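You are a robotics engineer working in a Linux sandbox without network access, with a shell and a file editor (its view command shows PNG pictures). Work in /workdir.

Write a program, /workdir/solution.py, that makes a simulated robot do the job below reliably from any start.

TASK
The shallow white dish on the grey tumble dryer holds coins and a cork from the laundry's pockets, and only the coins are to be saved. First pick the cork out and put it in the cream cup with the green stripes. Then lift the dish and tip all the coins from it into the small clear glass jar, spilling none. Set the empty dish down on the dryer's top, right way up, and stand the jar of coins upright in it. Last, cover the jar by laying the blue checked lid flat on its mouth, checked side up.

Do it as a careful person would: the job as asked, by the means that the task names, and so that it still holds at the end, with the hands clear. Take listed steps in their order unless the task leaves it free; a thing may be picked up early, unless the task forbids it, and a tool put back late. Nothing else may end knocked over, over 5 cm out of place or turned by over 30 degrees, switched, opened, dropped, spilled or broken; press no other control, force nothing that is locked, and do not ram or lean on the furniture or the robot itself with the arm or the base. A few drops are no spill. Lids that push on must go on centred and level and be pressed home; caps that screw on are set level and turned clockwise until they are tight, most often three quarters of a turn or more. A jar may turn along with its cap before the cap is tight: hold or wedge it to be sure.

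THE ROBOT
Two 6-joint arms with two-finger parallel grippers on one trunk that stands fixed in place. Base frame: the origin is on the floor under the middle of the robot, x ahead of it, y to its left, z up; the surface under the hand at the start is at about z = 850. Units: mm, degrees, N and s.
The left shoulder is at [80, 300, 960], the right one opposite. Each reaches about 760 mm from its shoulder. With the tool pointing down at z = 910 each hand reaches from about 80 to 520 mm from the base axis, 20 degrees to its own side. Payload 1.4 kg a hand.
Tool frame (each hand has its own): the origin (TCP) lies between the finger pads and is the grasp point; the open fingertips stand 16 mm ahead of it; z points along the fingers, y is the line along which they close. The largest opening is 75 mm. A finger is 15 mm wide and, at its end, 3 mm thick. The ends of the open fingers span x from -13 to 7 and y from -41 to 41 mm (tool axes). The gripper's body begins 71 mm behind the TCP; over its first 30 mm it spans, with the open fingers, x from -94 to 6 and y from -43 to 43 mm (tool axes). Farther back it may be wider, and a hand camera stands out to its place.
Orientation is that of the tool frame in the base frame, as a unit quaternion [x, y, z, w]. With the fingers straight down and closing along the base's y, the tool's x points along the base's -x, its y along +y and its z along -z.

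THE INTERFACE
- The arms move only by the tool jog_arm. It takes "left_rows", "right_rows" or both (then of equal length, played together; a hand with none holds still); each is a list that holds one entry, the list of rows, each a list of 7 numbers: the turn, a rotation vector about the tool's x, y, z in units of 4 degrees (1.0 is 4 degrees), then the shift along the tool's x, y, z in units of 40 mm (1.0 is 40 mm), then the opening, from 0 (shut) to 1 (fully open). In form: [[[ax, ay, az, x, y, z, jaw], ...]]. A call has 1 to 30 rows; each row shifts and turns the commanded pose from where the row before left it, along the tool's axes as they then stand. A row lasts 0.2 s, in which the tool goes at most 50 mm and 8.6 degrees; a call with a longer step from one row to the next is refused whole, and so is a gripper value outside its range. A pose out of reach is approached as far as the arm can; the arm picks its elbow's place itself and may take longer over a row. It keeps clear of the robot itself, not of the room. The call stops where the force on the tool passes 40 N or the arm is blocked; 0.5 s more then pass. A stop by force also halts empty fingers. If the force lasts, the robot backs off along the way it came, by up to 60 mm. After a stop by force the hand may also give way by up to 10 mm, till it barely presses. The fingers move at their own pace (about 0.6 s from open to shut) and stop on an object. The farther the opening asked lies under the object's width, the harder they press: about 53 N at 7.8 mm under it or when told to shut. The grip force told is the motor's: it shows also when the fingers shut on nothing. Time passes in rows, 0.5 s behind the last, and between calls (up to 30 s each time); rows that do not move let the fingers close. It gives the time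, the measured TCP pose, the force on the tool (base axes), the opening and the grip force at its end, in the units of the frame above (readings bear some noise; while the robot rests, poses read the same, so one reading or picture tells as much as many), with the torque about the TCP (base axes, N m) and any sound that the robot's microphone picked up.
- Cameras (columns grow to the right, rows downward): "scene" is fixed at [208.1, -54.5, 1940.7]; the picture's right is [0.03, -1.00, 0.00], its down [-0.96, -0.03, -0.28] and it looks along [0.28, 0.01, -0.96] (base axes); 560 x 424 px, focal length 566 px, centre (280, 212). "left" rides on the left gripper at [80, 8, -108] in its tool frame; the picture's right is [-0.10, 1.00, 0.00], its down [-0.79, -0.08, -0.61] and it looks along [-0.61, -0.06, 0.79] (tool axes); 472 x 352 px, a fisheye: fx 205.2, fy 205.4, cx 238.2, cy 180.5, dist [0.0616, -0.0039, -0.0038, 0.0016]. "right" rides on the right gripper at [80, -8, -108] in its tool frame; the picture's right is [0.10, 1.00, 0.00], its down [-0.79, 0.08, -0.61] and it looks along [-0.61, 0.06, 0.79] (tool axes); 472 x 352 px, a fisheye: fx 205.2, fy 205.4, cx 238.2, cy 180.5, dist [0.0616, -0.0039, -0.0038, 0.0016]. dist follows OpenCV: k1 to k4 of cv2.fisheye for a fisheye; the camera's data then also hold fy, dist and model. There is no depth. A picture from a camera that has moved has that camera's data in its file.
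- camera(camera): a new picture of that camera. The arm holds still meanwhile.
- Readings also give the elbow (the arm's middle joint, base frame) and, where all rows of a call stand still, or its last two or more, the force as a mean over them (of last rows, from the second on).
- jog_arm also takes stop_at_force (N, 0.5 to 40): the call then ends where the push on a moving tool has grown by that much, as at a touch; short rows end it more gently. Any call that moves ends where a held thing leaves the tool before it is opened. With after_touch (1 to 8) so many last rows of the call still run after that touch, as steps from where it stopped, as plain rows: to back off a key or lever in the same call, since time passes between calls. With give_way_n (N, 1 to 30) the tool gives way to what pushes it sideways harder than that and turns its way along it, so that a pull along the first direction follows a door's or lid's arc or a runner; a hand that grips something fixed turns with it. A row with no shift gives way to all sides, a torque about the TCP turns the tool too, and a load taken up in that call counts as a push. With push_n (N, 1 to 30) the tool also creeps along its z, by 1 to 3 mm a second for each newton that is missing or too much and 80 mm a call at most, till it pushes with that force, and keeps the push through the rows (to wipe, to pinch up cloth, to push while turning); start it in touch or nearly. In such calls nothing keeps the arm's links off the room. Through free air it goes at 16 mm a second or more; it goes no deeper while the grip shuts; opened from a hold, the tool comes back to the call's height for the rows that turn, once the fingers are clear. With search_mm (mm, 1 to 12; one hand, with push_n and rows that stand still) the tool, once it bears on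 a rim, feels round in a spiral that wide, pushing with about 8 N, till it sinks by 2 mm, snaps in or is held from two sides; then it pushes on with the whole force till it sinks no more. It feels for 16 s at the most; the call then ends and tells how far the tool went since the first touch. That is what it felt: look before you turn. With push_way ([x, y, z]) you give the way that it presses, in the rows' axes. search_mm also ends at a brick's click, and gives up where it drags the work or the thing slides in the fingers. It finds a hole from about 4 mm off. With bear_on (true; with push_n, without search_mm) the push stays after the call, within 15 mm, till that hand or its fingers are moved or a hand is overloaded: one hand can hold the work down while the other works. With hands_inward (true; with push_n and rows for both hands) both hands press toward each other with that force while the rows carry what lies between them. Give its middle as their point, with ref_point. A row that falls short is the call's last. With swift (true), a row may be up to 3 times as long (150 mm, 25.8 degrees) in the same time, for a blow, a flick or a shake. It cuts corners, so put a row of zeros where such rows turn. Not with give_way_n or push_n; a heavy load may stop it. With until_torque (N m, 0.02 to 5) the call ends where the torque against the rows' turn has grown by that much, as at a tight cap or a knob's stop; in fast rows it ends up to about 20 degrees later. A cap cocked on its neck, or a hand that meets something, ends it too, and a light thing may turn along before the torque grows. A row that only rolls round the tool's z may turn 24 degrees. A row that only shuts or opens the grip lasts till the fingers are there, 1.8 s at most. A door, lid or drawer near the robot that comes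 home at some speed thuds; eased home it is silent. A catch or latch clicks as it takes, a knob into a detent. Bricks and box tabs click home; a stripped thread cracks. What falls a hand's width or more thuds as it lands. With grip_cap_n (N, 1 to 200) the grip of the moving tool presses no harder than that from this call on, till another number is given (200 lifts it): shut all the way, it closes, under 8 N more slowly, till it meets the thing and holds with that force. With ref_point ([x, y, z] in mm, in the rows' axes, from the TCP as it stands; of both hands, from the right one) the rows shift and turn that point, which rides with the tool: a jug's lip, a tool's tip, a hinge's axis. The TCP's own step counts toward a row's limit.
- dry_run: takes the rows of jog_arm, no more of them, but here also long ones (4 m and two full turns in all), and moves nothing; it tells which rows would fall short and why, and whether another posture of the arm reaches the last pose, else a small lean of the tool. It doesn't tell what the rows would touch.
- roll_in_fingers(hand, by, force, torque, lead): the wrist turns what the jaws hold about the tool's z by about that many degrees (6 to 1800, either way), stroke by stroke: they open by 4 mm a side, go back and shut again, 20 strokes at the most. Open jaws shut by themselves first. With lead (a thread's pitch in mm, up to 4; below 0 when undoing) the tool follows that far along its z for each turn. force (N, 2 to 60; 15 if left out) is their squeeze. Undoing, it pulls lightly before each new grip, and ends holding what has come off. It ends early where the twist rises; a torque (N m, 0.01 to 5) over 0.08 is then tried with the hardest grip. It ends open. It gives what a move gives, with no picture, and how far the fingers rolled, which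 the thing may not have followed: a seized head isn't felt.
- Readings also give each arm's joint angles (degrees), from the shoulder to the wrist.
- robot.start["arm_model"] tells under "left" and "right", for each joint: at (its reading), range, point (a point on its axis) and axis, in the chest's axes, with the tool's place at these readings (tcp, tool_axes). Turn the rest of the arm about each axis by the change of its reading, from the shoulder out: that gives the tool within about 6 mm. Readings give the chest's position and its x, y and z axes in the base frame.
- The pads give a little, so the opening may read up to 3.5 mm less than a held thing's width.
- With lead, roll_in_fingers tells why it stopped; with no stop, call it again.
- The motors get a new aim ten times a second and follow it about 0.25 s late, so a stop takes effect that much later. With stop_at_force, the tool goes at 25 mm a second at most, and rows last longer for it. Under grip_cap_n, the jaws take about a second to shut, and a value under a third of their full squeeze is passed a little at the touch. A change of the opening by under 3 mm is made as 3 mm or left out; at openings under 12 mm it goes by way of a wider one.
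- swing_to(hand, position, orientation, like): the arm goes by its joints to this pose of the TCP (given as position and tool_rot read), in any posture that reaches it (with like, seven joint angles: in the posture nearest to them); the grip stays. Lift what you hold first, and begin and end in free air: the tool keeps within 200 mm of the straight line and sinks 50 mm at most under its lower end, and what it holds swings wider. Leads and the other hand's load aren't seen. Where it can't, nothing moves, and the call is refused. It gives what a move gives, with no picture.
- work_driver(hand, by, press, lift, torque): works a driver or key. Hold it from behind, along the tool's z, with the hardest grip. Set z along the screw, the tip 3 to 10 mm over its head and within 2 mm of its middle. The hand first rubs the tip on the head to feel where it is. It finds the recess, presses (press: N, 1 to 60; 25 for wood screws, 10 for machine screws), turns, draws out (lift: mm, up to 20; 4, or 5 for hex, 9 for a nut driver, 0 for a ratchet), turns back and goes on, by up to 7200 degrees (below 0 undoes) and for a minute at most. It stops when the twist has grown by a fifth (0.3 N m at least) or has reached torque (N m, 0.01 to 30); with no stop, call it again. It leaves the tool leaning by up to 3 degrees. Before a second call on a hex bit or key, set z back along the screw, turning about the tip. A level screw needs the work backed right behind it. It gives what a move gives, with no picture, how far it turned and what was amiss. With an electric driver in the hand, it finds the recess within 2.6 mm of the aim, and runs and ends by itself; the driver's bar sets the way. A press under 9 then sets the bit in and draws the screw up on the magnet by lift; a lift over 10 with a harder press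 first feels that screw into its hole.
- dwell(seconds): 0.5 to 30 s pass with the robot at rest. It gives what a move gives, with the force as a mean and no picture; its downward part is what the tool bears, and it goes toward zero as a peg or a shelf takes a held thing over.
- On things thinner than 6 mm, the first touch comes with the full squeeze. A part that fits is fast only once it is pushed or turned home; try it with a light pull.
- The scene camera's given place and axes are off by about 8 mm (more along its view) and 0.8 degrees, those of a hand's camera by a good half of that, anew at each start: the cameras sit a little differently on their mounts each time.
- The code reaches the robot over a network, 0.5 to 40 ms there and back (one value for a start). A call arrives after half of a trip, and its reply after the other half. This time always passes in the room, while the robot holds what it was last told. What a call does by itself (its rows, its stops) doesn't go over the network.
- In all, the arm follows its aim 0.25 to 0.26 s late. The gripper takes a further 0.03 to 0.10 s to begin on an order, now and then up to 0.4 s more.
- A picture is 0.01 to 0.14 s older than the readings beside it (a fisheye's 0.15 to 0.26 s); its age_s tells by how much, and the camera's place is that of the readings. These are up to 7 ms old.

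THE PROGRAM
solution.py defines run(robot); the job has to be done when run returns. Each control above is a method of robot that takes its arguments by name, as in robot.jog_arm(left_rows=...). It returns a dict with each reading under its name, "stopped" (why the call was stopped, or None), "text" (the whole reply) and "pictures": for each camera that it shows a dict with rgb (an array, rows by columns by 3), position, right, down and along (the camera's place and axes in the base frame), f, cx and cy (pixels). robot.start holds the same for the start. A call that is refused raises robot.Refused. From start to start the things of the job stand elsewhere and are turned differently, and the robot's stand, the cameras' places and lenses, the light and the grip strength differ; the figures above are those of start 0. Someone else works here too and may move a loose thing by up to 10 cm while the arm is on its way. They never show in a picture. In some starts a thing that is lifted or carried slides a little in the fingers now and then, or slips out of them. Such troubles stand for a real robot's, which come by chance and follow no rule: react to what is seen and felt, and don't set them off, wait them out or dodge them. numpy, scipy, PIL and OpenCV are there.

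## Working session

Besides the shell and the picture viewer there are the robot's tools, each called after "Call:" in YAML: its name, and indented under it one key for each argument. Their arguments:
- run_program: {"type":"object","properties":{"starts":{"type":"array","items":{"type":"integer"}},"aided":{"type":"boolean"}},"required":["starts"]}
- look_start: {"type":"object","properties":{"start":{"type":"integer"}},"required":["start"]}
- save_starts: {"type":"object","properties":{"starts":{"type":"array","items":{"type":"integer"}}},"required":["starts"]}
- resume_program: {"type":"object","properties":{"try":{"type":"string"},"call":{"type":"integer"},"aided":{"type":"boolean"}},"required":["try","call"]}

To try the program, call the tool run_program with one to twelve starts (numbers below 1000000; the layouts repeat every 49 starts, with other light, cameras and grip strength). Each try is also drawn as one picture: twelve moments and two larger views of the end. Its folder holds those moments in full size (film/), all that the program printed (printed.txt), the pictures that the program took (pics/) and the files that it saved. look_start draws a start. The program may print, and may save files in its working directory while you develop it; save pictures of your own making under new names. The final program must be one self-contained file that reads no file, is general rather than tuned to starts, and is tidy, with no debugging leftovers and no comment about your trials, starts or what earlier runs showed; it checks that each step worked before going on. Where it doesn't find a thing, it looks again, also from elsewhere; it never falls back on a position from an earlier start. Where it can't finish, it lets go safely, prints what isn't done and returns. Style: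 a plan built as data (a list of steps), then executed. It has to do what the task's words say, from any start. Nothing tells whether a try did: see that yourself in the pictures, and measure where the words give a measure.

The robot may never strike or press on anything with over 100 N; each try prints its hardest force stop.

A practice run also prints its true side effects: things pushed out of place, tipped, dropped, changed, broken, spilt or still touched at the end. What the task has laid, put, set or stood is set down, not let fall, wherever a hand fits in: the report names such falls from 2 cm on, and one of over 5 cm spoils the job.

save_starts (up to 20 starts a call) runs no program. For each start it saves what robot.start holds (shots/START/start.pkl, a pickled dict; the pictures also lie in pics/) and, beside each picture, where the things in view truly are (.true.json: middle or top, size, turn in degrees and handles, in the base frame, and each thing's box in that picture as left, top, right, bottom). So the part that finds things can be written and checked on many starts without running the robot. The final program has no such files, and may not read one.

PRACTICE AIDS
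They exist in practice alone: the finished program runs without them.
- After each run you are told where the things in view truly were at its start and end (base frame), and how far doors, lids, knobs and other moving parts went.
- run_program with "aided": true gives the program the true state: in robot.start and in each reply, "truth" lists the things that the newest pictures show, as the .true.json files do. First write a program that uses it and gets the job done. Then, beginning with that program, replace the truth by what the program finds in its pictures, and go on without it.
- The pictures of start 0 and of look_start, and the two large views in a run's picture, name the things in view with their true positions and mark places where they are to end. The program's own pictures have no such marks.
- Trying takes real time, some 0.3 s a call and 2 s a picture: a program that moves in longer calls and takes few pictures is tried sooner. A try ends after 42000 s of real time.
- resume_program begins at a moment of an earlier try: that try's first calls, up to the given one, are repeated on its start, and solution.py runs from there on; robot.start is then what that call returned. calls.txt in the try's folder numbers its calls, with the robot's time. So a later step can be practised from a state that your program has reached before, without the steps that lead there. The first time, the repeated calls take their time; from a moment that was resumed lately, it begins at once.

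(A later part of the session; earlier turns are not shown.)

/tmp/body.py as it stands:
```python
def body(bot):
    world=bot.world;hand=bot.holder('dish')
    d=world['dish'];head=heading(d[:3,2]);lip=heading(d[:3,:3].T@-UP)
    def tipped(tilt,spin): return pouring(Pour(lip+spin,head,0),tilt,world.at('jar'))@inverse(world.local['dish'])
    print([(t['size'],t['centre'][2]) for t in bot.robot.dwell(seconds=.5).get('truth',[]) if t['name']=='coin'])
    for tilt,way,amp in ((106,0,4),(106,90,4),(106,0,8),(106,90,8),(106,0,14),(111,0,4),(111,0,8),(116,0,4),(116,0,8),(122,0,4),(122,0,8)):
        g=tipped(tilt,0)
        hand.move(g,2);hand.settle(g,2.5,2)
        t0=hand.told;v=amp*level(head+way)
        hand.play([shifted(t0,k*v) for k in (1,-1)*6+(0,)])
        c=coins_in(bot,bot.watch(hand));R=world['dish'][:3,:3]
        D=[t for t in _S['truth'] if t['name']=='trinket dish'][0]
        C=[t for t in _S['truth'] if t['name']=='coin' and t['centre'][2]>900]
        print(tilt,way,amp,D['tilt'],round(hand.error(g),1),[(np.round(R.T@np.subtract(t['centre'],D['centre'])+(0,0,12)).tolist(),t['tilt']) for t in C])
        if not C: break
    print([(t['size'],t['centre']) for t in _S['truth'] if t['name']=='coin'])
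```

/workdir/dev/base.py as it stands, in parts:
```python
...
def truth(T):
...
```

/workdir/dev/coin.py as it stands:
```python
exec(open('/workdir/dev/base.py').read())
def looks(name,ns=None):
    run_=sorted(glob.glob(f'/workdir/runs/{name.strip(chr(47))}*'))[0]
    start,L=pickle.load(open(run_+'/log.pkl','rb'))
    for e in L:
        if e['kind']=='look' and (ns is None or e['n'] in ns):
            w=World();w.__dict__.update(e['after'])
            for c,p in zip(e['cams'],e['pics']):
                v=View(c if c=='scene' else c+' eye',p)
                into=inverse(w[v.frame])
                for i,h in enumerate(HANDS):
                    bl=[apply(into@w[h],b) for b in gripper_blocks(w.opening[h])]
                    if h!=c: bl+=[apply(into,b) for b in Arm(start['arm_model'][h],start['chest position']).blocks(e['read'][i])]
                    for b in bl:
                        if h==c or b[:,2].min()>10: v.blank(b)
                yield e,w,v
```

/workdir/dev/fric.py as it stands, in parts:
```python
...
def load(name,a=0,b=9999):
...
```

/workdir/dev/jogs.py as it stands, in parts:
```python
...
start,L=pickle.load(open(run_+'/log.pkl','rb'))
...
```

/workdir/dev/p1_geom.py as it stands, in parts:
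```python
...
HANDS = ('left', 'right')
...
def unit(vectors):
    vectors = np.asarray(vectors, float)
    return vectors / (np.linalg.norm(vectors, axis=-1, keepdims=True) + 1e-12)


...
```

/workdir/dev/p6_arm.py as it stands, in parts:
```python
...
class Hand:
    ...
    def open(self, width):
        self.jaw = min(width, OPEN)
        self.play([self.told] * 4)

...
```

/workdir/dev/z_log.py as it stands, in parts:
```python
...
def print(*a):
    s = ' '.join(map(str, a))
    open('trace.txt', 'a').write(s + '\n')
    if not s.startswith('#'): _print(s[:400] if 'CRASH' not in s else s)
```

```bash
cd /workdir && cat dev/p5_*.py dev/z_log.py dev/base.py dev/edit.py dev/resume.py
```

```text
# ---------------------------------------------------------------- finding things anew

def corky(rgb):
    """Whether colours are the brown of cork rather than the yellow of brass."""
    red, green, blue = np.moveaxis(rgb, -1, 0)
    return (red > 0.35) & (blue < 0.62 * red) & (blue > 0.27 * red) & (
        np.abs((green - blue) / (red - blue + 1e-6) - 0.53) < 0.11)


def looks_right(world, view, name):
    """The share of a thing's expected patch that has its colour; for the jar, of the plain ground round it."""
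    def colours(points):
        pixels = world.pixels(view, name, points)
        return sample(view.rgb, pixels)[sample(view.clear, pixels) > 0.5]

    rings = {'jar': ((38, 34), (46, 34)), 'cork': ((6, 10), (6, 19), (6, 28))}.get(
        name, [(share * RADIUS[name], HEIGHT[name]) for share in (0.3, 0.55, 0.8)])
    rgb = colours(np.vstack([circle(radius, z, 20) for radius, z in rings]))
    around = colours(circle(36, 0) @ world[name][:3, :3] + HEIGHT[name] / 2 * UP)
    if not len(rgb) or (name == 'cork' and corky(around).sum() > 0.3 * len(around)):
        return 0.0
    red, _, blue = rgb.T
    pale = rgb.min(1) / (rgb.max(1) + 1e-6)
    return float(np.mean({'dish': (pale > 0.72) & (red > 0.9),
                          'cup': (pale > 0.55) & (red > 1.06 * blue),
                          'lid': blue > 1.08 * red,
                          'cork': corky(rgb),
                          'jar': (pale > 0.8) & (red > 0.5)}[name]))


def seats(name):
    """The ways in which a thing may rest, the usual one first, as poses over the base's origin."""
    heights = {'cork': (FLOOR, 0), 'jar': (0, FLOOR), 'lid': (0, FLOOR + RESTS['lid', 'jar'])}.get(name, (0,))
    yield from (pose(at=(TOP + height) * UP) for height in heights)
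    if name == 'cork':
        for height, yaw in itertools.product(heights[::-1], range(0, 180, 20)):
            yield pose(aim(yaw, 0), (TOP + height + RADIUS[name]) * UP)


def candidates(world, view, name, seat, region):
    """Likely poses, best first, for a thing seated like this anywhere in a region of the top."""
    trial, found = world.copy(), []
    offsets = np.c_[np.mgrid[-39:40:3, -39:40:3].reshape(2, -1).T, np.zeros(27 * 27)]
    for x, y in itertools.product(*(np.arange(low + 39, high + 39, 78) for low, high in zip(*region))):
        trial.put(name, pose(seat[:3, :3], (x, y, seat[2, 3])), standing(1))
        if not sample(view.clear, trial.pixels(view, name, circle(40, 10, 6))).any():
            continue
        edges, _, normals, _ = trial.expected(view, name, unhidden=False)
        edges, normals = pick(edges, slice(None, None, 2)), normals[::2]
        placed = apply(trial[name], edges.points)[:, None] + offsets
        pixels = view.project(apply(inverse(trial[view.frame]), placed))
        score = np.mean(np.tanh(trial.strength(view, edges, pixels, normals) / 1.5) * sample(view.clear, pixels), 0)
        found.append((score.max(), shifted(trial[name], offsets[score.argmax()])))
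    return [frame for score, frame in sorted(found, key=lambda item: -item[0]) if score > 0.25]


def can_rest(world, name, frame):
    """Whether what is known to be beneath this pose would bear the thing at that height."""
    middle, ground = apply(frame, HEIGHT[name] / 2 * UP), TOP
    for other in PROFILE:
        if other == name or other not in world or world.parent[other]:
            continue
        distance = np.linalg.norm((world.at(other) - middle)[:2])
        if (name, other) in RESTS and distance < RADIUS[other]:
            ground = world.at(other)[2] + RESTS[name, other]
        elif (other, name) not in RESTS and abs(world.at(other)[2] - frame[2, 3]) < 15:
            if distance < 0.7 * (RADIUS[other] + RADIUS[name]):
                return False
    return abs(frame[2, 3] - RADIUS[name] * (lean(frame) > 45) - ground) < 5


def search(world, view, name, frames):
    """Try a thing at these poses and keep the one the picture bears out best; tells whether one did."""
    best, winner, tried = 0.0, None, 0
    for frame in frames:
        trial = world.copy()
        trial.put(name, frame, resting(frame, 3 if view.bend is None else 10))
        trial.fade('scene', 0.0, spread(0.1, 3))
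        if tried >= 6 or not can_rest(world, name, frame) or looks_right(trial, view, name) < 0.4:
            continue
        tried += 1
        trial, seen = trial.fitted([(view, name)], search=False)
        if seen:
            support, share = trial.support(seen[0]), trial.expected(view, name)[3]
            merit = support * (looks_right(trial, view, name) * share) ** 0.3
            if support > 0.6 and share > 0.45 and merit > best:
                best, winner = merit, trial
    if winner:
        world.put(name, winner[name], resting(winner[name], 40))
        world.adopt(world.fitted([(view, name)], search=False)[0])
    return best


def find_coins(world, view):
    """The middles of the coins in the dish's frame; None if too little of its floor shows."""
    grid = np.dstack([*np.mgrid[-38:39, -38:39], np.full((77, 77), FLOOR + 2)])
    radius = np.linalg.norm(grid[..., :2], axis=2)
    sight = apply(inverse(world['dish']), world.at(view.frame)) - grid
    at_rim = grid + sight * (HEIGHT['dish'] - FLOOR - 2) / np.maximum(sight[..., 2:], 1)
    pixels = world.pixels(view, 'dish', grid)
    shown = (sample(view.clear, pixels) > 0.99) & (np.linalg.norm(at_rim[..., :2], axis=2) < RADIUS['dish'] - 4)
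    shown = ndimage.binary_erosion(shown, iterations=3, border_value=1) & (radius < 37)
    if shown.sum() < 0.5 * (radius < 37).sum():
        return None
    colour = cv2.GaussianBlur(np.log(sample(view.rgb, pixels) + 0.05), (0, 0), 0.6)
    detail = ndimage.morphological_gradient(colour, (4, 4, 1)).max(2)
    metal = shown & ((detail > max(0.1, 3.5 * np.percentile(detail[shown], 35)))
                     | (colour[..., 0] - colour[..., 2] > 0.35))
    disc, coins = np.float32(radius[26:-26, 26:-26] <= COIN_RADIUS), []
    area = np.maximum(cv2.filter2D(np.float32(shown), -1, disc), 0.7 * disc.sum())
    while True:
        cover = cv2.filter2D(np.float32(metal), -1, disc) / area * (radius < 26)
        if cover.max() < 0.45:
            return coins
        patches = ndimage.label(cover > cover.max() - 0.02)[0]
        coins.append(grid[patches == patches.flat[cover.argmax()]].mean(0))
        metal &= np.linalg.norm(grid - coins[-1], axis=2) > COIN_RADIUS + 2
        metal &= np.linalg.norm(grid - grid.reshape(-1, 3)[cover.argmax()], axis=2) > COIN_RADIUS


def warm_share(world, view, name):
    """The share of the cup's mouth that shows cork, or of the jar's floor that shows brass or copper."""
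    radius, height, yellowest = (42, HEIGHT['cup'], 0.78) if name == 'cup' else (22, 6, 1.0)
    pixels = world.pixels(view, name, np.vstack([circle(each, height, 2 * each) for each in range(2, radius, 3)]))
    red, green, blue = sample(view.rgb, pixels).T
    warm = (red > 0.3) & (blue < 0.6 * red) & (green < yellowest * red)
    return float(np.mean(warm & (sample(view.clear, pixels) > 0.5)))


def find_top(world, view):
    """Corners of the plain grey surface that the known things stand on."""
    cell, origin = 4.0, np.array([200.0, -800.0])
    grid = np.moveaxis(np.mgrid[:200, :400], 0, -1) * cell + origin
    pixels = view.project(apply(inverse(world[view.frame]), np.dstack([grid, np.full(grid.shape[:2], TOP)])))
    rgb = cv2.GaussianBlur(sample(view.rgb, pixels), (0, 0), 0.8)
    light = np.log(rgb.mean(2) + 0.05)
    plain = (ndimage.morphological_gradient(light, 3) < 0.08) & (rgb.min(2) > 0.75 * rgb.max(2))
    plain = ndimage.binary_opening(plain & (sample(view.clear, pixels) > 0.5), iterations=2)
    labels = ndimage.label(plain)[0]
    near = np.any([np.linalg.norm(grid - world.at(name)[:2], axis=2) < RADIUS[name] + 50
                   for name in PROFILE if name in world], axis=0)
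    if not (near & plain).any():
        return np.array([grid[near].min(0), grid[near].max(0)])
    top = labels == np.bincount(labels[near & plain]).argmax()
    front, back = np.flatnonzero(top.sum(1) > 0.25 * top.sum(1).max())[[0, -1]]
    widths = top[front:front + int(0.6 * TOP_DEPTH / cell)].sum(0)
    right, left = np.flatnonzero(widths > 0.3 * widths.max())[[0, -1]]
    return np.array([(front, right), (min(back, front + TOP_DEPTH / cell), left)]) * cell + origin


# ---- development logging
import pickle as _pk, sys as _sys, traceback as _tb
_LOG = []
_S = {'n': 0, 'truth': None, 't': 0, 'pics': []}
_NAMES = {'trinket dish': 'dish', 'yoghurt jar': 'jar', 'spare jam lid': 'lid', 'cork': 'cork', 'rinsed cider cup': 'cup'}
def _where():
    return '>'.join(f.name for f in _tb.extract_stack() if f.filename == _where.__code__.co_filename and f.name[0] not in '_<' and f.name not in ('run', 'watch', 'play', 'follow', 'execute', 'call', 'carry_out'))
class _Proxy:
    def __init__(s, r): s._r = r; s.start = r.start; s.Refused = r.Refused
    def __getattr__(s, k):
        def call(**kw):
            _S['n'] += 1
            r = getattr(s._r, k)(**kw)
            _S['truth'] = r.get('truth')
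            if k == 'camera': _S['pics'].append(r['pictures'][kw['camera']])
            else:
                _S['t'] = r.get('time_s'); h = 'left' if 'left_rows' in kw else 'right'
                extra = [l for l in r['text'].split('\n') if not l.startswith(('left_', 'right_', 'chest', 'time', 'stops so far')) and 'joints allow' not in l]
                _LOG.append(dict(kind='jog', n=_S['n'], where=_where(), hand=h, rows=kw.get(h + '_rows'), reply={a: b for a, b in r.items() if a != 'text'}))
                if extra: print(('#' if extra[0].startswith('heard') and len(extra) == 1 and 'tip_coins>' in _where() and 'take' not in _where() else '') + f"  !! #{_S['n']} {_where()}", extra)
            return r
        return call
_look = Robot.look
def _look2(self, *cams, **kw):
    _S['pics'] = []
    before = self.world.copy(); last_seen = [h.last_seen for h in self.hands]
    views, seen = _look(self, *cams, **kw)
    w = self.world
    _LOG.append(dict(kind='look', n=_S['n'], where=_where(), cams=cams, pics=list(_S['pics']), truth=_S['truth'], before=before.__dict__, after=w.copy().__dict__,
                     read=[h.read for h in self.hands], last_seen=last_seen, loads=[h.load for h in self.hands], top=self.top, extra=dict(wanted=list(self.wanted), missing=set(self.missing)), ways=[h.ways for h in self.hands], seen=[(views.index(s.view), s.name, w.support(s)) for s in seen]))
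    o = f"#{_S['n']} {_S['t']}s {_where()} " + ' '.join(f"{s.view.frame[0]}:{s.name}{w.support(s):.2f}" for s in seen)
    for h in self.hands:
        if h.name in cams: o += f" | dp {(h.tool[:3,3]-h.read[:3,3]).round(1)} dr {turn_vector(h.read[:3,:3].T@h.tool[:3,:3]).round(1)} w {h.width}"
    for t in _S['truth'] or []:
        n = _NAMES.get(t['name'])
        if n in w and n != 'cup': o += f" {n}{np.int32(np.round(apply(w[n], (0, 0, HEIGHT[n] / 2)) - t['centre']))}" + (f"t{lean(w[n]):.0f}/{t['tilt']}" if w.parent[n] else '')
    print(o)
    return views, seen
Robot.look = _look2
_init = Setback.__init__
def _init2(self, *a):
    _init(self, *a); print(f"  !! setback #{_S['n']} {_where()}:", a)
Setback.__init__ = _init2
_run = run
def run(robot):
    robot = _Proxy(robot)
    try: _run(robot)
    except Exception: print('!! CRASH', _tb.format_exc()[-700:])
    finally:
        _pk.dump((dict(robot.start), _LOG), open('log.pkl', 'wb'))
_lines = []
_print = print
def print(*a):
    s = ' '.join(map(str, a))
    open('trace.txt', 'a').write(s + '\n')
    if not s.startswith('#'): _print(s[:400] if 'CRASH' not in s else s)
import glob,pickle,json,sys,time
for f in sorted(glob.glob('/workdir/dev/p[0-9]_*.py')): exec(compile(open(f).read(),f,'exec'))
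NAMES={'trinket dish':'dish','yoghurt jar':'jar','spare jam lid':'lid','cork':'cork','rinsed cider cup':'cup'}
def truth(T):
    o={}
    for t in T:
        n=NAMES.get(t['name'])
        if n:
            c=np.array([*t['centre'][:2],t['foot_top_z'][0]])
            if n=='cup': c-=12*level(t['yaw'])
            o[n]=c
    return o
def readpose(r,h): return pose(Rotation.from_quat(r[h+'_tool_rot']).as_matrix(),r[h+'_position'])
def campose(p):
    u,_,v=np.linalg.svd(np.array([p['right'],p['down'],p['along']]).T);return pose(u@v,p['position'])
def show(rgb,view,world,sight,s=2):
    im=cv2.resize(rgb,None,fx=s,fy=s,interpolation=cv2.INTER_CUBIC)
    ok={x.name for x in sight if x.view is view}
    for n in PROFILE:
        if n in world:
            for u in world.expected(view,n)[1]: cv2.circle(im,np.int32(np.clip((u+.5)*s,-999,9999)),1,(0,255,0) if n in ok else (255,0,0),-1)
    return im
def sheet(ims,cols,path='/tmp/m.png'):
    H=max(i.shape[0] for i in ims);W=max(i.shape[1] for i in ims)
    o=np.zeros((H*((len(ims)+cols-1)//cols),W*cols,3),np.uint8)
    for k,i in enumerate(ims): o[k//cols*H:k//cols*H+i.shape[0],k%cols*W:k%cols*W+i.shape[1]]=i
    cv2.imwrite(path,o[...,::-1])
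def sub(f,a,b):
    import glob
    f=glob.glob(f'/workdir/dev/{f}_*.py')[0]
    s=open(f).read();assert s.count(a)==1,(s.count(a),a);open(f,'w').write(s.replace(a,b))
def between_sub(f,a,z,b):
    import glob
    f=glob.glob(f'/workdir/dev/{f}_*.py')[0]
    s=open(f).read();i=s.index(a);j=s.index(z,i+1) if z else len(s);open(f,'w').write(s[:i]+b+s[j:])
# usage: resume.py RUN N body.py  -> builds solution.py that restores the state at look N and runs body(bot)
exec(open('/workdir/dev/base.py').read())
import base64,zlib,os
run_=sorted(glob.glob(f'/workdir/runs/{sys.argv[1]}*'))[0]
start,L=pickle.load(open(run_+'/log.pkl','rb'));N=int(sys.argv[2])
told={h:readpose(start,h) for h in HANDS};jaw=dict.fromkeys(HANDS,75.)
for e in L:
    if e['n']>N: break
    if e['kind']=='jog' and e['rows']:
        h=e['hand'];r=e['reply']
        for row in e['rows'][0]: told[h]=told[h]@pose(turn(np.array(row[:3])*4),np.array(row[3:6])*40);jaw[h]=row[6]*75
        if r['stopped'] or gap(readpose(r,h),told[h])[0]>50: told[h]=readpose(r,h)
    elif e['kind']=='look': k=e
assert k['n']==N
st={a:b for a,b in start.items() if a not in('truth','text')}
st['pictures']={'scene':{a:b for a,b in start['pictures']['scene'].items() if a!='rgb'}}
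S=dict(start=st,world=k['after'],read=k['read'],loads=k['loads'],top=k['top'],told=told,jaw=jaw,ways=k.get('ways'),extra=k.get('extra',{}))
open('/tmp/extra.py','w').write(f'''
import base64 as _b, zlib as _z
_ST=_pk.loads(_z.decompress(_b.b64decode({base64.b64encode(zlib.compress(pickle.dumps(S)))!r})))
{open(sys.argv[3]).read()}
def _run(robot):
    robot.start=_ST['start'];_S['n']={N}
    bot=Robot(robot);bot.world.__dict__.update(_ST['world']);bot.top=_ST['top'];bot.__dict__.update(_ST['extra'])
    for i,h in enumerate(bot.hands):
        h.read=h.last_seen=_ST['read'][i];h.load=_ST['loads'][i];h.told=_ST['told'][h.name];h.jaw=_ST['jaw'][h.name]
        if _ST['ways']: h.ways=_ST['ways'][i]
    body(bot)
''')
os.system('/workdir/build.sh /tmp/extra.py')
```

```bash
cd /workdir && cut -c1-260 runs/020_start23/trace.txt | head -40; cat dev/jogs.py; python3 -c "
import pickle,numpy as np
s=pickle.load(open('shots/0/start.pkl','rb'));print(s['arm_model']['left'])"
```

```text
#16 17.1s get_ready>survey>take_stock 
#17 17.1s move_cork>survey>take_stock s:dish1.00 s:cup1.00 s:lid1.00 s:cork1.00 s:jar0.97 cork[-14   2  -1] dish[-14   2  -1] jar[-17   1   0] lid[-19   1   0]
#20 53.1s move_cork>take>pick_up r:dish0.98 r:cup0.65 r:lid1.00 r:cork1.00 r:jar0.57 | dp [-21.4   3.9  14. ] dr [-1.  -4.4  0.5] w 48.1 cork[-7  2 -1] dish[-7  1 -1] jar[-11   0   0] lid[-14   1   0]
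#21 53.1s move_cork>take>pick_up>take_stock s:cup1.00 s:lid1.00 s:jar0.97 cork[-7  2 -1] dish[-7  1 -1] jar[-11   0   0] lid[-14   1   0]
#31 63.3s move_cork>take>pick_up>home_in r:cork1.00 r:jar0.42 r:cup0.52 r:lid0.62 | dp [-29.    0.6   9.7] dr [-1.8 -5.   0.1] w 48.1 cork[-7  2 -1] dish[-7  1 -1] jar[-11  -1   0] lid[-15   0   0]
#46 75.8s move_cork>take>pick_up>home_in r:cup0.52 r:lid0.91 r:cork0.83 r:jar0.62 | dp [-31.4  -1.1  10.1] dr [-1.  -4.8  0.6] w 48.1 cork[-6  1 -1] dish[-7  1 -1] jar[-11   0   0] lid[-15   1   0]
#56 82.8s move_cork>take>pick_up>home_in r:cup0.49 r:lid0.61 r:cork0.92 r:jar0.60 | dp [-33.1  -1.9   9.8] dr [-1.  -4.9  0.8] w 48.1 cork[-6  2 -2] dish[-7  1 -1] jar[-12   0   0] lid[-15   2   0]
#59 84.7s move_cork>take>pick_up>home_in r:cup0.48 r:lid1.00 r:cork0.97 r:jar0.65 | dp [-35.1  -3.3   9.5] dr [-1.1 -4.8  0.8] w 48.1 cork[-5  2 -2] dish[-7  1 -1] jar[-11   0   0] lid[-14   2   0]
  !! setback #60 move_cork>take>pick_up: ('the fingers missed the cork',)
Setback: the fingers missed the cork.
  !! #63 recover>move ['stopped in row 10 (right hand): the arm was blocked (hand on something outside); the commanded pose is now the measured one']
  !! setback #63 recover>move: ('stopped in row 10 (right hand): the arm was blocked (hand on something outside); the commanded pose is now the measured one',)
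Setback: stopped in row 10 (right hand): the arm was blocked (hand on something outside); the commanded pose is now the measured one.
#68 100.8s move_cork>survey>take_stock s:cup1.00 s:lid1.00 s:jar0.97 cork[-4 -2 -2] dish[-6  0 -1] jar[-12   0   0] lid[-15   1   0]
#69 100.8s move_cork>survey>take_stock r:dish1.00 r:cup0.67 r:cork1.00 | dp [-22.5  -0.9  16.6] dr [-2.2 -5.   0.2] w 24.1 cork[-4 -1 -2] dish[-4 -1 -1] jar[-11   1   0] lid[-14   2   0]
  !! setback #69 move_cork>take: ('no hand can bring the cork to its place',)
Setback: no hand can bring the cork to its place.
#74 114.3s move_cork>survey>take_stock s:cup1.00 s:lid1.00 s:jar0.96 cork[-4 -1 -2] dish[-4 -1 -1] jar[-11   1   0] lid[-14   1   0]
  !! setback #74 move_cork>take: ('no hand can bring the cork to its place',)
Setback: no hand can bring the cork to its place.
#79 120.9s move_cork>survey>take_stock s:cup1.00 s:lid1.00 s:jar0.96 cork[-4 -1 -2] dish[-4 -1 -1] jar[-11   1   0] lid[-14   1   0]
  !! setback #79 move_cork>take: ('no hand can bring the cork to its place',)
Setback: no hand can bring the cork to its place.
#84 127.6s move_cork>survey>take_stock s:cup1.00 s:lid1.00 s:jar0.96 cork[-4 -1 -2] dish[-4 -1 -1] jar[-11   1   0] lid[-14   1   0]
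  !! setback #84 move_cork>take: ('no hand can bring the cork to its place',)
Setback: no hand can bring the cork to its place.
Not done: put the cork in the cup; tip the coins into the jar; set the empty dish down; stand the jar in the dish; lay the lid on the jar.
exec(open('/workdir/dev/base.py').read())
run_=sorted(glob.glob(f'/workdir/runs/{sys.argv[1]}*'))[0]
start,L=pickle.load(open(run_+'/log.pkl','rb'))
a,b=int(sys.argv[2]),int(sys.argv[3])
told={h:readpose(start,h) for h in HANDS}
np.set_printoptions(suppress=True,linewidth=200)
for e in L:
    if e['kind']=='jog':
        h=e['hand'];r=e['reply'];t0=told[h].copy()
        for row in (e['rows'] or [[]])[0]:
            told[h]=told[h]@pose(turn(np.array(row[:3])*4),np.array(row[3:6])*40)
        rd=readpose(r,h)
        if a<=e['n']<=b:
            print(e['n'],e['where'][-22:],len(e['rows'][0]) if e['rows'] else 0,'cmd',(told[h][:3,3]-t0[:3,3]).round(1),'at',r[h+'_position'],'lag',(rd[:3,3]-told[h][:3,3]).round(1),turn_vector(rd[:3,:3]@told[h][:3,:3].T).round(1),'F',np.round(r[h+'_wrist_force']),'w',r[h+'_grip_width'],*( [np.delete(np.round(r[h+'_joint angles']),2)] if len(sys.argv)>4 else []))
        if r['stopped'] or gap(rd,told[h])[0]>50: told[h]=rd
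{'at': [0.24, 26.73, 0.0, 93.08, 60.09, 89.58, -0.2], 'range': [[-148.0, 173.0], [-88.0, 118.0], [0.0, 0.0], [2.0, 175.0], [-88.0, 88.0], [2.0, 178.0], [-118.0, 118.0]], 'point': [[60.0, 300.0, -40.9], [80.0, 299.9, 0.0], [80.0, 299.9, 0.0], [198.7, 299.4, 235.8], [441.1, 298.4, 166.1], [480.8, 298.2, 92.1], [441.3, 298.1, 56.8]], 'axis': [[0.0, 0.0, -1.0], [0.0042, 1.0, 0.0], [0.0, 0.0, 0.0], [0.0042, 1.0, 0.0], [0.0042, 1.0, 0.0], [1.0, -0.0042, 0.0016], [-0.0016, 0.0074, 1.0]], 'slides': [False, False, False, False, False, False, False], 'tcp': [397.5, 297.5, -74.3], 'tool_axes': [[-1.0, 0.0076, -0.0017], [0.0076, 0.9999, -0.0073], [0.0016, -0.0074, -1.0]]}
```

```bash
cd /workdir && cat dev/t_lid.py; cat > /tmp/s.py <<'E'
exec(open('/workdir/dev/base.py').read())
np.set_printoptions(suppress=True,linewidth=200)
D={}
for s in range(30):
    T=json.load(open(glob.glob(f'/workdir/shots/{s}/pics/*scene.true.json')[0]))
    T=T['things'] if isinstance(T,dict) else T
    t=truth(T)
    for n in t: D.setdefault(n,[]).append((int(min(np.hypot(t[n][0]-60,t[n][1]-y) for y in(300,-300))),s))
for n in D: print(n,sorted(D[n])[::-1][:10])
# hand errors along reach
for r in sorted(glob.glob('/workdir/runs/0[12][0689]_*')):
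    try: start,L=pickle.load(open(r+'/log.pkl','rb'))
    except Exception: continue
    o={}
    for e in L:
        if e['kind']=='look' and 'pick_up>home_in' in e['where']:
            h=e['cams'][0]
            if h=='scene':continue
            i=HANDS.index(h);w=e['after']['local'];tr=truth(e['truth'] or [])
            off=[ (w[n][:3,3]-tr[n]) for n in tr if n in w and n!='cup' and not e['after']['parent'][n]]
            if not off: continue
            dp=w[h][:3,3]-e['read'][i][:3,3]-np.mean(off,0)
            v=e['read'][i][:2,3]-(60,300 if h=='left' else -300)
            o[e['where'][:5]+h[0]+str(int(e['after']['opening'][h]>60))]=(int(np.linalg.norm(v)),int(dp[:2]@unit(v)),int(dp[2]))
    print(r[-12:],o)
E
python3 /tmp/s.py
```

```text
exec(open('/workdir/dev/base.py').read())
class Rb: pass
def pit(T): return int(round(np.degrees(np.arcsin(-T[2,2]))))
r=Rb();r.start=pickle.load(open(f'shots/0/start.pkl','rb'));W=World();H=[Hand(h,r,W) for h in HANDS]
for n,z in (('lid',850),('cork',858),('jar',850)):
    o=n
    for d in range(670,770,10):
        g=workable_grips(H[:1],n,{n:pose(at=(60+d,300,z))});o+=f' {d}:'+(f'{g[0][0]:.0f}/p{pit(g[0][1].tool)}' if g else '-')
    print(o)
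print([(d,len(list(rim_grips(H[0],{'dish':pose(at=(60+d,300,850))})))) for d in range(700,790,10)])
cork [(696, 2), (691, 23), (659, 5), (649, 1), (645, 26), (636, 9), (629, 27), (624, 28), (619, 16), (597, 3)]
cup [(778, 26), (773, 29), (772, 9), (772, 2), (772, 1), (770, 24), (768, 5), (767, 27), (757, 23), (746, 0)]
dish [(682, 2), (673, 23), (644, 5), (633, 1), (629, 26), (620, 9), (611, 27), (610, 28), (604, 16), (579, 3)]
jar [(641, 2), (610, 5), (608, 9), (598, 16), (597, 1), (577, 23), (552, 26), (534, 27), (532, 29), (526, 18)]
lid [(703, 16), (667, 28), (660, 1), (655, 2), (629, 5), (583, 26), (572, 23), (570, 8), (563, 19), (557, 9)]
s/010_start4 {}
s/016_start0 {'move_r0': (504, -1, 0), 'tip_cr0': (445, -4, 5), 'stackr1': (522, -1, 1)}
s/016_start2 {'move_r0': (691, 0, -6), 'tip_cr0': (634, 0, -1), 'stackl1': (651, -4, 1)}
/016_start26 {'move_r0': (639, -1, 0), 'tip_cr0': (567, -3, 4), 'stackr1': (549, 0, 0), 'stackl1': (583, -4, 2)}
s/016_start3 {'move_l0': (645, -3, -3), 'tip_cr0': (535, -2, 0), 'stackl1': (550, -4, 1)}
s/016_start5 {'move_r0': (652, 2, -15), 'tip_cr0': (589, 3, -12), 'stackl1': (632, -8, 9)}
s/016_start7 {'move_r0': (558, -1, 1), 'tip_cr0': (497, -3, 7), 'stackl1': (432, -2, 3)}
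/018_start10 {'move_l0': (667, -3, -5), 'tip_cr0': (463, -6, 1), 'stackr1': (542, -5, -1)}
/018_start11 {'move_r0': (445, 0, -13), 'tip_cl0': (578, -5, -4), 'stackl1': (368, -2, 0)}
/018_start12 {'move_l0': (483, -1, -5), 'tip_cr0': (558, -4, -4)}
/018_start13 {'move_r0': (418, 1, 0), 'tip_cr0': (360, -2, 7), 'stackr1': (609, -3, 0)}
s/018_start8 {'move_r0': (524, -3, 1), 'tip_cr0': (463, -7, 3), 'stackl1': (570, -4, -6)}
s/018_start9 {'move_r0': (638, -7, 7), 'tip_cr0': (578, -9, 12), 'stackl1': (556, -2, 0)}
/020_start12 {'move_l0': (482, -1, -5), 'tip_cr0': (557, -4, -3), 'stackl1': (386, -4, -3)}
/020_start14 {'move_r0': (411, 0, 0), 'tip_cl0': (604, -3, -8), 'stackl1': (479, -2, 0)}
/020_start15 {'move_r0': (542, -4, -2), 'tip_cr0': (481, -4, -4), 'stackr1': (614, -3, -5)}
/020_start16 {'move_r0': (616, 0, -8), 'tip_cr0': (551, 0, -4), 'stackl1': (690, -4, -5)}
/020_start17 {'move_l0': (683, -6, -16), 'tip_cr0': (405, 2, -12), 'stackr1': (513, -4, -11), 'stackl1': (398, -4, -5)}
/020_start18 {'move_r0': (528, -2, 2), 'tip_cr0': (469, -5, 4), 'stackr1': (524, 0, 1), 'stackl1': (459, -2, -6)}
/020_start23 {'move_r0': (691, -25, 9)}
```

```bash
cd /workdir && cat dev/pics.py dev/multi.py; python3 dev/jogs.py 020_start23 18 64 j | cut -c1-220; ls runs/020_start23 runs/020_start23/film
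```

```text
exec(open('/workdir/dev/base.py').read())
# usage: pics.py RUN cam scale cols crop|- n n n ...
run_=sorted(glob.glob(f'/workdir/runs/{sys.argv[1]}*'))[0]
start,L=pickle.load(open(run_+'/log.pkl','rb'))
cam,scale,cols,crop=sys.argv[2],float(sys.argv[3]),int(sys.argv[4]),sys.argv[5]
ims=[]
import os
for e in L:
    if e['kind']=='look' and str(e['n']) in sys.argv[6:]:
        for c,p in zip(e['cams'],e['pics']):
            if cam=='all' or (c=='scene')==(cam=='scene'):
                w=World();w.__dict__.update(e['after']);v=View(c if c=='scene' else c+' eye',p)
                im=cv2.resize(np.asarray(p['rgb']),None,fx=scale,fy=scale,interpolation=cv2.INTER_CUBIC)
                if os.environ.get('O'):
                    for n in PROFILE:
                        if n in w:
                            for u in w.expected(v,n)[1]: cv2.circle(im,np.int32(np.clip((u+.5)*scale,-999,9999)),1,(0,255,0),-1)
                if crop!='-':
                    if crop[0].isalpha():
                        n,W,H=crop.split(',');W=int(W);H=int(H)
                        if n not in w: continue
                        u=w.pixels(v,n,np.array([[0,0,HEIGHT[n]*.6]]))[0]
                        x0=int(np.clip(u[0]-W/2,0,v.rgb.shape[1]-W));y0=int(np.clip(u[1]-H/2,0,v.rgb.shape[0]-H));x1=x0+W;y1=y0+H
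                    else: x0,y0,x1,y1=map(int,crop.split(','))
                    im=np.ascontiguousarray(im[int(y0*scale):int(y1*scale),int(x0*scale):int(x1*scale)])
                cv2.putText(im,str(e['n']),(4,16),0,.6,(255,0,0),2)
                ims.append(im)
sheet(ims,cols)
exec(open('/workdir/dev/coin.py').read())
# usage: multi.py size cols RUN:n:thing[:s] ...
size,cols=int(sys.argv[1]),int(sys.argv[2]);ims=[]
for a in sys.argv[3:]:
    r,n,name,*sc=a.split(':')
    for e,w,v in looks(r,[int(n)]):
        if (v.frame=='scene')!=bool(sc): continue
        p=e['pics'][[c=='scene' for c in e['cams']].index(bool(sc))]
        if name in w:
            P=w.pixels(v,name,thing_points(name));u=(P.min(0)+P.max(0))/2;h=min(200,max(25,np.ptp(P,axis=0).max()*.8))
        else: u=np.array(v.centre);h=230
        k=size/2/h;M=np.array([[k,0,size/2-k*u[0]],[0,k,size/2-k*u[1]]])
        im=cv2.warpAffine(np.asarray(p['rgb']),M,(size,size),flags=cv2.INTER_CUBIC)
        if name in w:
            for q in w.expected(v,name)[1]: cv2.circle(im,np.int32(np.clip(M@(*q,1),-99,999)),1,(255,0,255),-1)
            print(a,'share',round(w.expected(v,name)[3],2),[(x[1],round(x[2],2)) for x in e['seen']])
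        cv2.putText(im,a[4:].replace('start',''),(2,14),0,.5,(255,0,0),1);ims.append(im)
sheet(ims,cols)
18 rk>take>pick_up>travel 22 cmd [374.2 462.6 -53.6] at [683.6, -50.0, 948.2] lag [-2.4 -0.1  3.2] [ 0.1  0.3 -0. ] F [-6. -2. -1.] w 48.1 [22. 57. 45. 21. 90.  0.]
19 ke>pick_up>travel>rest 1 cmd [0. 0. 0.] at [683.6, -50.0, 948.3] lag [-2.4 -0.1  3.3] [ 0.1  0.3 -0. ] F [-5. -1. -0.] w 48.1 [22. 57. 45. 21. 90.  0.]
22 up>home_in>settle>move 11 cmd [ 27.2 -12.4 -52.4] at [708.2, -61.1, 882.6] lag [-5.   1.2 -9.9] [-0.3  1.9  0.1] F [3. 2. 1.] w 48.1 [20. 73. 25. 28. 90. -1.]
23 me_in>settle>move>rest 1 cmd [0. 0. 0.] at [710.9, -60.2, 881.0] lag [ -2.3   2.1 -11.5] [-0.1  1.2  0.2] F [10.  4. -0.] w 48.1 [20. 74. 24. 28. 90. -1.]
24 me_in>settle>move>rest 1 cmd [0. 0. 0.] at [709.9, -61.0, 879.5] lag [ -3.3   1.3 -13. ] [-0.1  1.4  0.2] F [12.  6. -0.] w 48.1 [20. 73. 26. 27. 90. -1.]
25 me_in>settle>move>rest 1 cmd [0. 0. 0.] at [709.9, -61.0, 879.4] lag [ -3.3   1.3 -13.1] [-0.1  1.4  0.2] F [ 4.  2. -1.] w 48.1 [20. 73. 26. 27. 90. -1.]
26 up>home_in>settle>move 3 cmd [ 0.9  4.6 31.1] at [713.6, -58.2, 918.6] lag [-0.6 -0.5 -5. ] [-0.   0.6 -0. ] F [ 5.  2. -2.] w 48.1 [20. 70. 26. 27. 90. -1.]
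27 me_in>settle>move>rest 1 cmd [0. 0. 0.] at [715.7, -57.3, 932.8] lag [1.5 0.4 9.2] [ 0.5 -1.  -0.1] F [-12.  -5.  -1.] w 48.1 [20. 69. 26. 26. 90. -1.]
28 me_in>settle>move>rest 1 cmd [0. 0. 0.] at [715.6, -57.3, 932.7] lag [1.4 0.4 9.1] [ 0.5 -1.  -0.1] F [-10.  -4.  -1.] w 48.1 [20. 69. 26. 26. 90. -1.]
29 up>home_in>settle>move 4 cmd [ -4.9  -0.1 -38.7] at [711.5, -58.4, 897.3] lag [ 2.2 -0.6 12.4] [ 0.5 -1.5 -0.1] F [-12.  -4.   1.] w 48.1 [20. 71. 28. 25. 90. -1.]
30 me_in>settle>move>rest 1 cmd [0. 0. 0.] at [711.2, -58.5, 897.2] lag [ 1.9 -0.7 12.3] [ 0.5 -1.5 -0.1] F [-15.  -6.  -1.] w 48.1 [20. 70. 29. 25. 90. -1.]
32 up>home_in>settle>move 1 cmd [-4.7  1.4  2.2] at [706.8, -59.0, 888.1] lag [ 2.2 -2.5  1. ] [ 0.4 -0.4  0. ] F [ 3.  2. -0.] w 48.1 [21. 72. 26. 28. 91. -0.]
33 me_in>settle>move>rest 1 cmd [0. 0. 0.] at [706.8, -59.0, 887.8] lag [ 2.2 -2.5  0.7] [ 0.4 -0.2  0. ] F [ 2. -1.  0.] w 48.1 [21. 72. 26. 28. 91. -0.]
34 up>home_in>settle>move 2 cmd [ 2.9  1.2 26.4] at [708.2, -57.8, 911.5] lag [ 0.7 -2.5 -2. ] [ 0.2  0.3 -0.1] F [ 5.  2. -1.] w 48.1 [21. 70. 27. 28. 91. -1.]
35 me_in>settle>move>rest 1 cmd [0. 0. 0.] at [708.8, -57.6, 918.9] lag [ 1.3 -2.3  5.4] [ 0.5 -0.6 -0. ] F [-11.  -4.  -2.] w 48.1 [21. 69. 28. 27. 91. -1.]
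36 me_in>settle>move>rest 1 cmd [0. 0. 0.] at [708.8, -57.5, 918.9] lag [ 1.3 -2.2  5.4] [ 0.5 -0.6 -0. ] F [-11.  -5.  -2.] w 48.1 [21. 69. 28. 27. 91. -1.]
37 up>home_in>settle>move 8 cmd [ -6.3  -3.2 -59.5] at [707.9, -57.2, 869.4] lag [ 6.8  1.2 15.4] [ 1.1 -2.7 -0. ] F [2. 1. 1.] w 47.8 [21. 73. 28. 26. 91. -0.]
38 me_in>settle>move>rest 1 cmd [0. 0. 0.] at [706.9, -57.6, 866.4] lag [ 5.8  0.8 12.4] [ 0.9 -2.3 -0.1] F [-5. -2.  1.] w 48.1 [21. 74. 28. 26. 91. -0.]
39 me_in>settle>move>rest 1 cmd [0. 0. 0.] at [706.9, -57.6, 866.4] lag [ 5.8  0.8 12.4] [ 0.9 -2.3 -0.1] F [-5. -2. -1.] w 48.1 [21. 74. 28. 26. 91. -0.]
40 up>home_in>settle>move 2 cmd [-0.5 -1.2 14.3] at [704.7, -59.8, 870.9] lag [ 4.1 -0.1  2.6] [ 0.5 -1.4 -0.1] F [-1. -1. -1.] w 48.1 [21. 73. 28. 27. 91. -0.]
41 me_in>settle>move>rest 1 cmd [0. 0. 0.] at [703.1, -60.5, 866.9] lag [ 2.5 -0.8 -1.4] [ 0.2 -0.8 -0.2] F [-9. -2. -1.] w 48.1 [21. 73. 28. 27. 91. -0.]
42 me_in>settle>move>rest 1 cmd [0. 0. 0.] at [703.0, -60.6, 866.9] lag [ 2.4 -0.9 -1.4] [ 0.2 -0.8 -0.2] F [-7. -2. -2.] w 48.1 [21. 73. 28. 27. 91. -0.]
43 up>home_in>settle>move 2 cmd [ 0.3  0.5 -0.1] at [701.3, -60.9, 867.6] lag [ 0.4 -1.7 -0.6] [ 0.  -0.1 -0.2] F [-11.  -4.   1.] w 48.1 [21. 73. 27. 28. 91. -0.]
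44 me_in>settle>move>rest 1 cmd [0. 0. 0.] at [703.4, -60.1, 872.8] lag [ 2.5 -0.9  4.6] [ 0.3 -0.8 -0.1] F [4. 2. 1.] w 48.1 [21. 73. 26. 28. 91. -0.]
45 me_in>settle>move>rest 1 cmd [0. 0. 0.] at [703.4, -60.1, 872.7] lag [ 2.5 -0.9  4.5] [ 0.3 -0.8 -0.1] F [4. 1. 1.] w 48.1 [21. 73. 26. 28. 91. -0.]
47 up>home_in>settle>move 1 cmd [4.  3.6 4.3] at [706.0, -56.6, 875.9] lag [ 1.1 -1.   3.5] [ 0.6 -0.7 -0.6] F [-2. -1. -1.] w 48.1 [21. 72. 30. 25. 90. -1.]
48 me_in>settle>move>rest 1 cmd [0. 0. 0.] at [705.9, -56.6, 880.9] lag [ 1.  -1.   8.5] [ 0.7 -1.1 -0.5] F [-13.  -4.  -1.] w 48.1 [21. 71. 30. 25. 90. -1.]
49 me_in>settle>move>rest 1 cmd [0. 0. 0.] at [705.9, -56.6, 881.0] lag [ 1.  -1.   8.6] [ 0.7 -1.1 -0.5] F [-13.  -5.  -0.] w 48.1 [21. 71. 30. 25. 90. -1.]
50 up>home_in>settle>move 2 cmd [-2.4 -2.3 -5.6] at [703.3, -57.8, 870.9] lag [0.7 0.1 4.1] [ 0.5 -0.5 -0. ] F [10.  4. -1.] w 48.1 [21. 73. 27. 28. 90. -1.]
51 me_in>settle>move>rest 1 cmd [0. 0. 0.] at [702.5, -58.6, 868.7] lag [-0.1 -0.7  1.9] [ 0.3 -0.2 -0.2] F [ 3.  1. -0.] w 48.1 [21. 73. 27. 28. 90. -1.]
52 me_in>settle>move>rest 1 cmd [0. 0. 0.] at [702.5, -58.6, 868.7] lag [-0.1 -0.7  1.9] [ 0.3 -0.2 -0.2] F [3. 1. 1.] w 48.1 [21. 73. 27. 28. 90. -1.]
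53 up>home_in>settle>move 1 cmd [2.1 0.2 4.2] at [703.8, -57.6, 871.4] lag [-0.8  0.1  0.4] [ 0.3 -0.1  0.1] F [ 2.  1. -0.] w 48.1 [21. 72. 28. 26. 90. -1.]
54 me_in>settle>move>rest 1 cmd [0. 0. 0.] at [703.3, -58.3, 869.7] lag [-1.3 -0.6 -1.3] [0.3 0.  0.2] F [-8. -3. -1.] w 48.1 [21. 72. 29. 26. 90. -1.]
55 me_in>settle>move>rest 1 cmd [0. 0. 0.] at [703.3, -58.3, 869.8] lag [-1.3 -0.6 -1.2] [0.3 0.  0.2] F [-8. -3. -1.] w 48.1 [21. 72. 29. 26. 90. -1.]
57 up>home_in>settle>move 2 cmd [ 1.7 -0.3  5.3] at [706.7, -57.9, 874.7] lag [ 0.4  0.1 -1.6] [0.2 0.1 0.1] F [11.  4.  0.] w 48.1 [21. 74. 25. 28. 91. -1.]
58 me_in>settle>move>rest 1 cmd [0. 0. 0.] at [707.2, -57.5, 875.4] lag [ 0.9  0.5 -0.9] [ 0.4 -0.   0.2] F [5. 2. 1.] w 48.1 [21. 74. 25. 28. 90. -1.]
60 cork>take>pick_up>shut 7 cmd [0. 0. 0.] at [706.8, -58.5, 877.0] lag [ 0.5 -0.5  0.7] [ 0.3 -0.2  0.1] F [-10.  -4.  -1.] w 0.0 [21. 73. 27. 27. 91. -1.]
61 recover 5 cmd [0. 0. 0.] at [706.9, -58.4, 877.1] lag [ 0.6 -0.4  0.8] [ 0.3 -0.2  0.1] F [-10.  -4.  -1.] w 0.0 [21. 73. 27. 27. 91. -1.]
62 recover>open 4 cmd [0. 0. 0.] at [704.6, -59.1, 866.9] lag [-1.7 -1.1 -9.4] [-0.2  1.2  0.1] F [ 8.  4. -1.] w 11.9 [21. 75. 23. 30. 91. -1.]
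63 recover>move 10 cmd [-23.3  -9.4  12.1] at [704.9, -60.2, 924.1] lag [21.8  7.3 35.7] [ 3.4 -8.3 -0. ] F [-10.  -4.  -3.] w 11.9 [21. 59. 49. 11. 91. -1.]
64 recover 5 cmd [0. 0. 0.] at [705.6, -60.2, 928.8] lag [0.7 0.  4.7] [ 0.1 -0.1 -0.1] F [-7. -3. -2.] w 11.9 [21. 59. 48. 12. 91. -1.]
runs/020_start23:
calls.txt
film
film.png
log.pkl
pics
printed.txt
solution.py
trace.txt

runs/020_start23/film:
00_0s.png
01_13s.png
02_21s.png
03_59s.png
04_70s.png
05_81s.png
06_95s.png
07_101s.png
08_114s.png
09_121s.png
10_128s.png
11_140s.png
```

```bash
cd /workdir && O=1 python3 dev/pics.py 020_start23 hand 1.5 2 - 20 31 59 69
```

```text
(no output)
```

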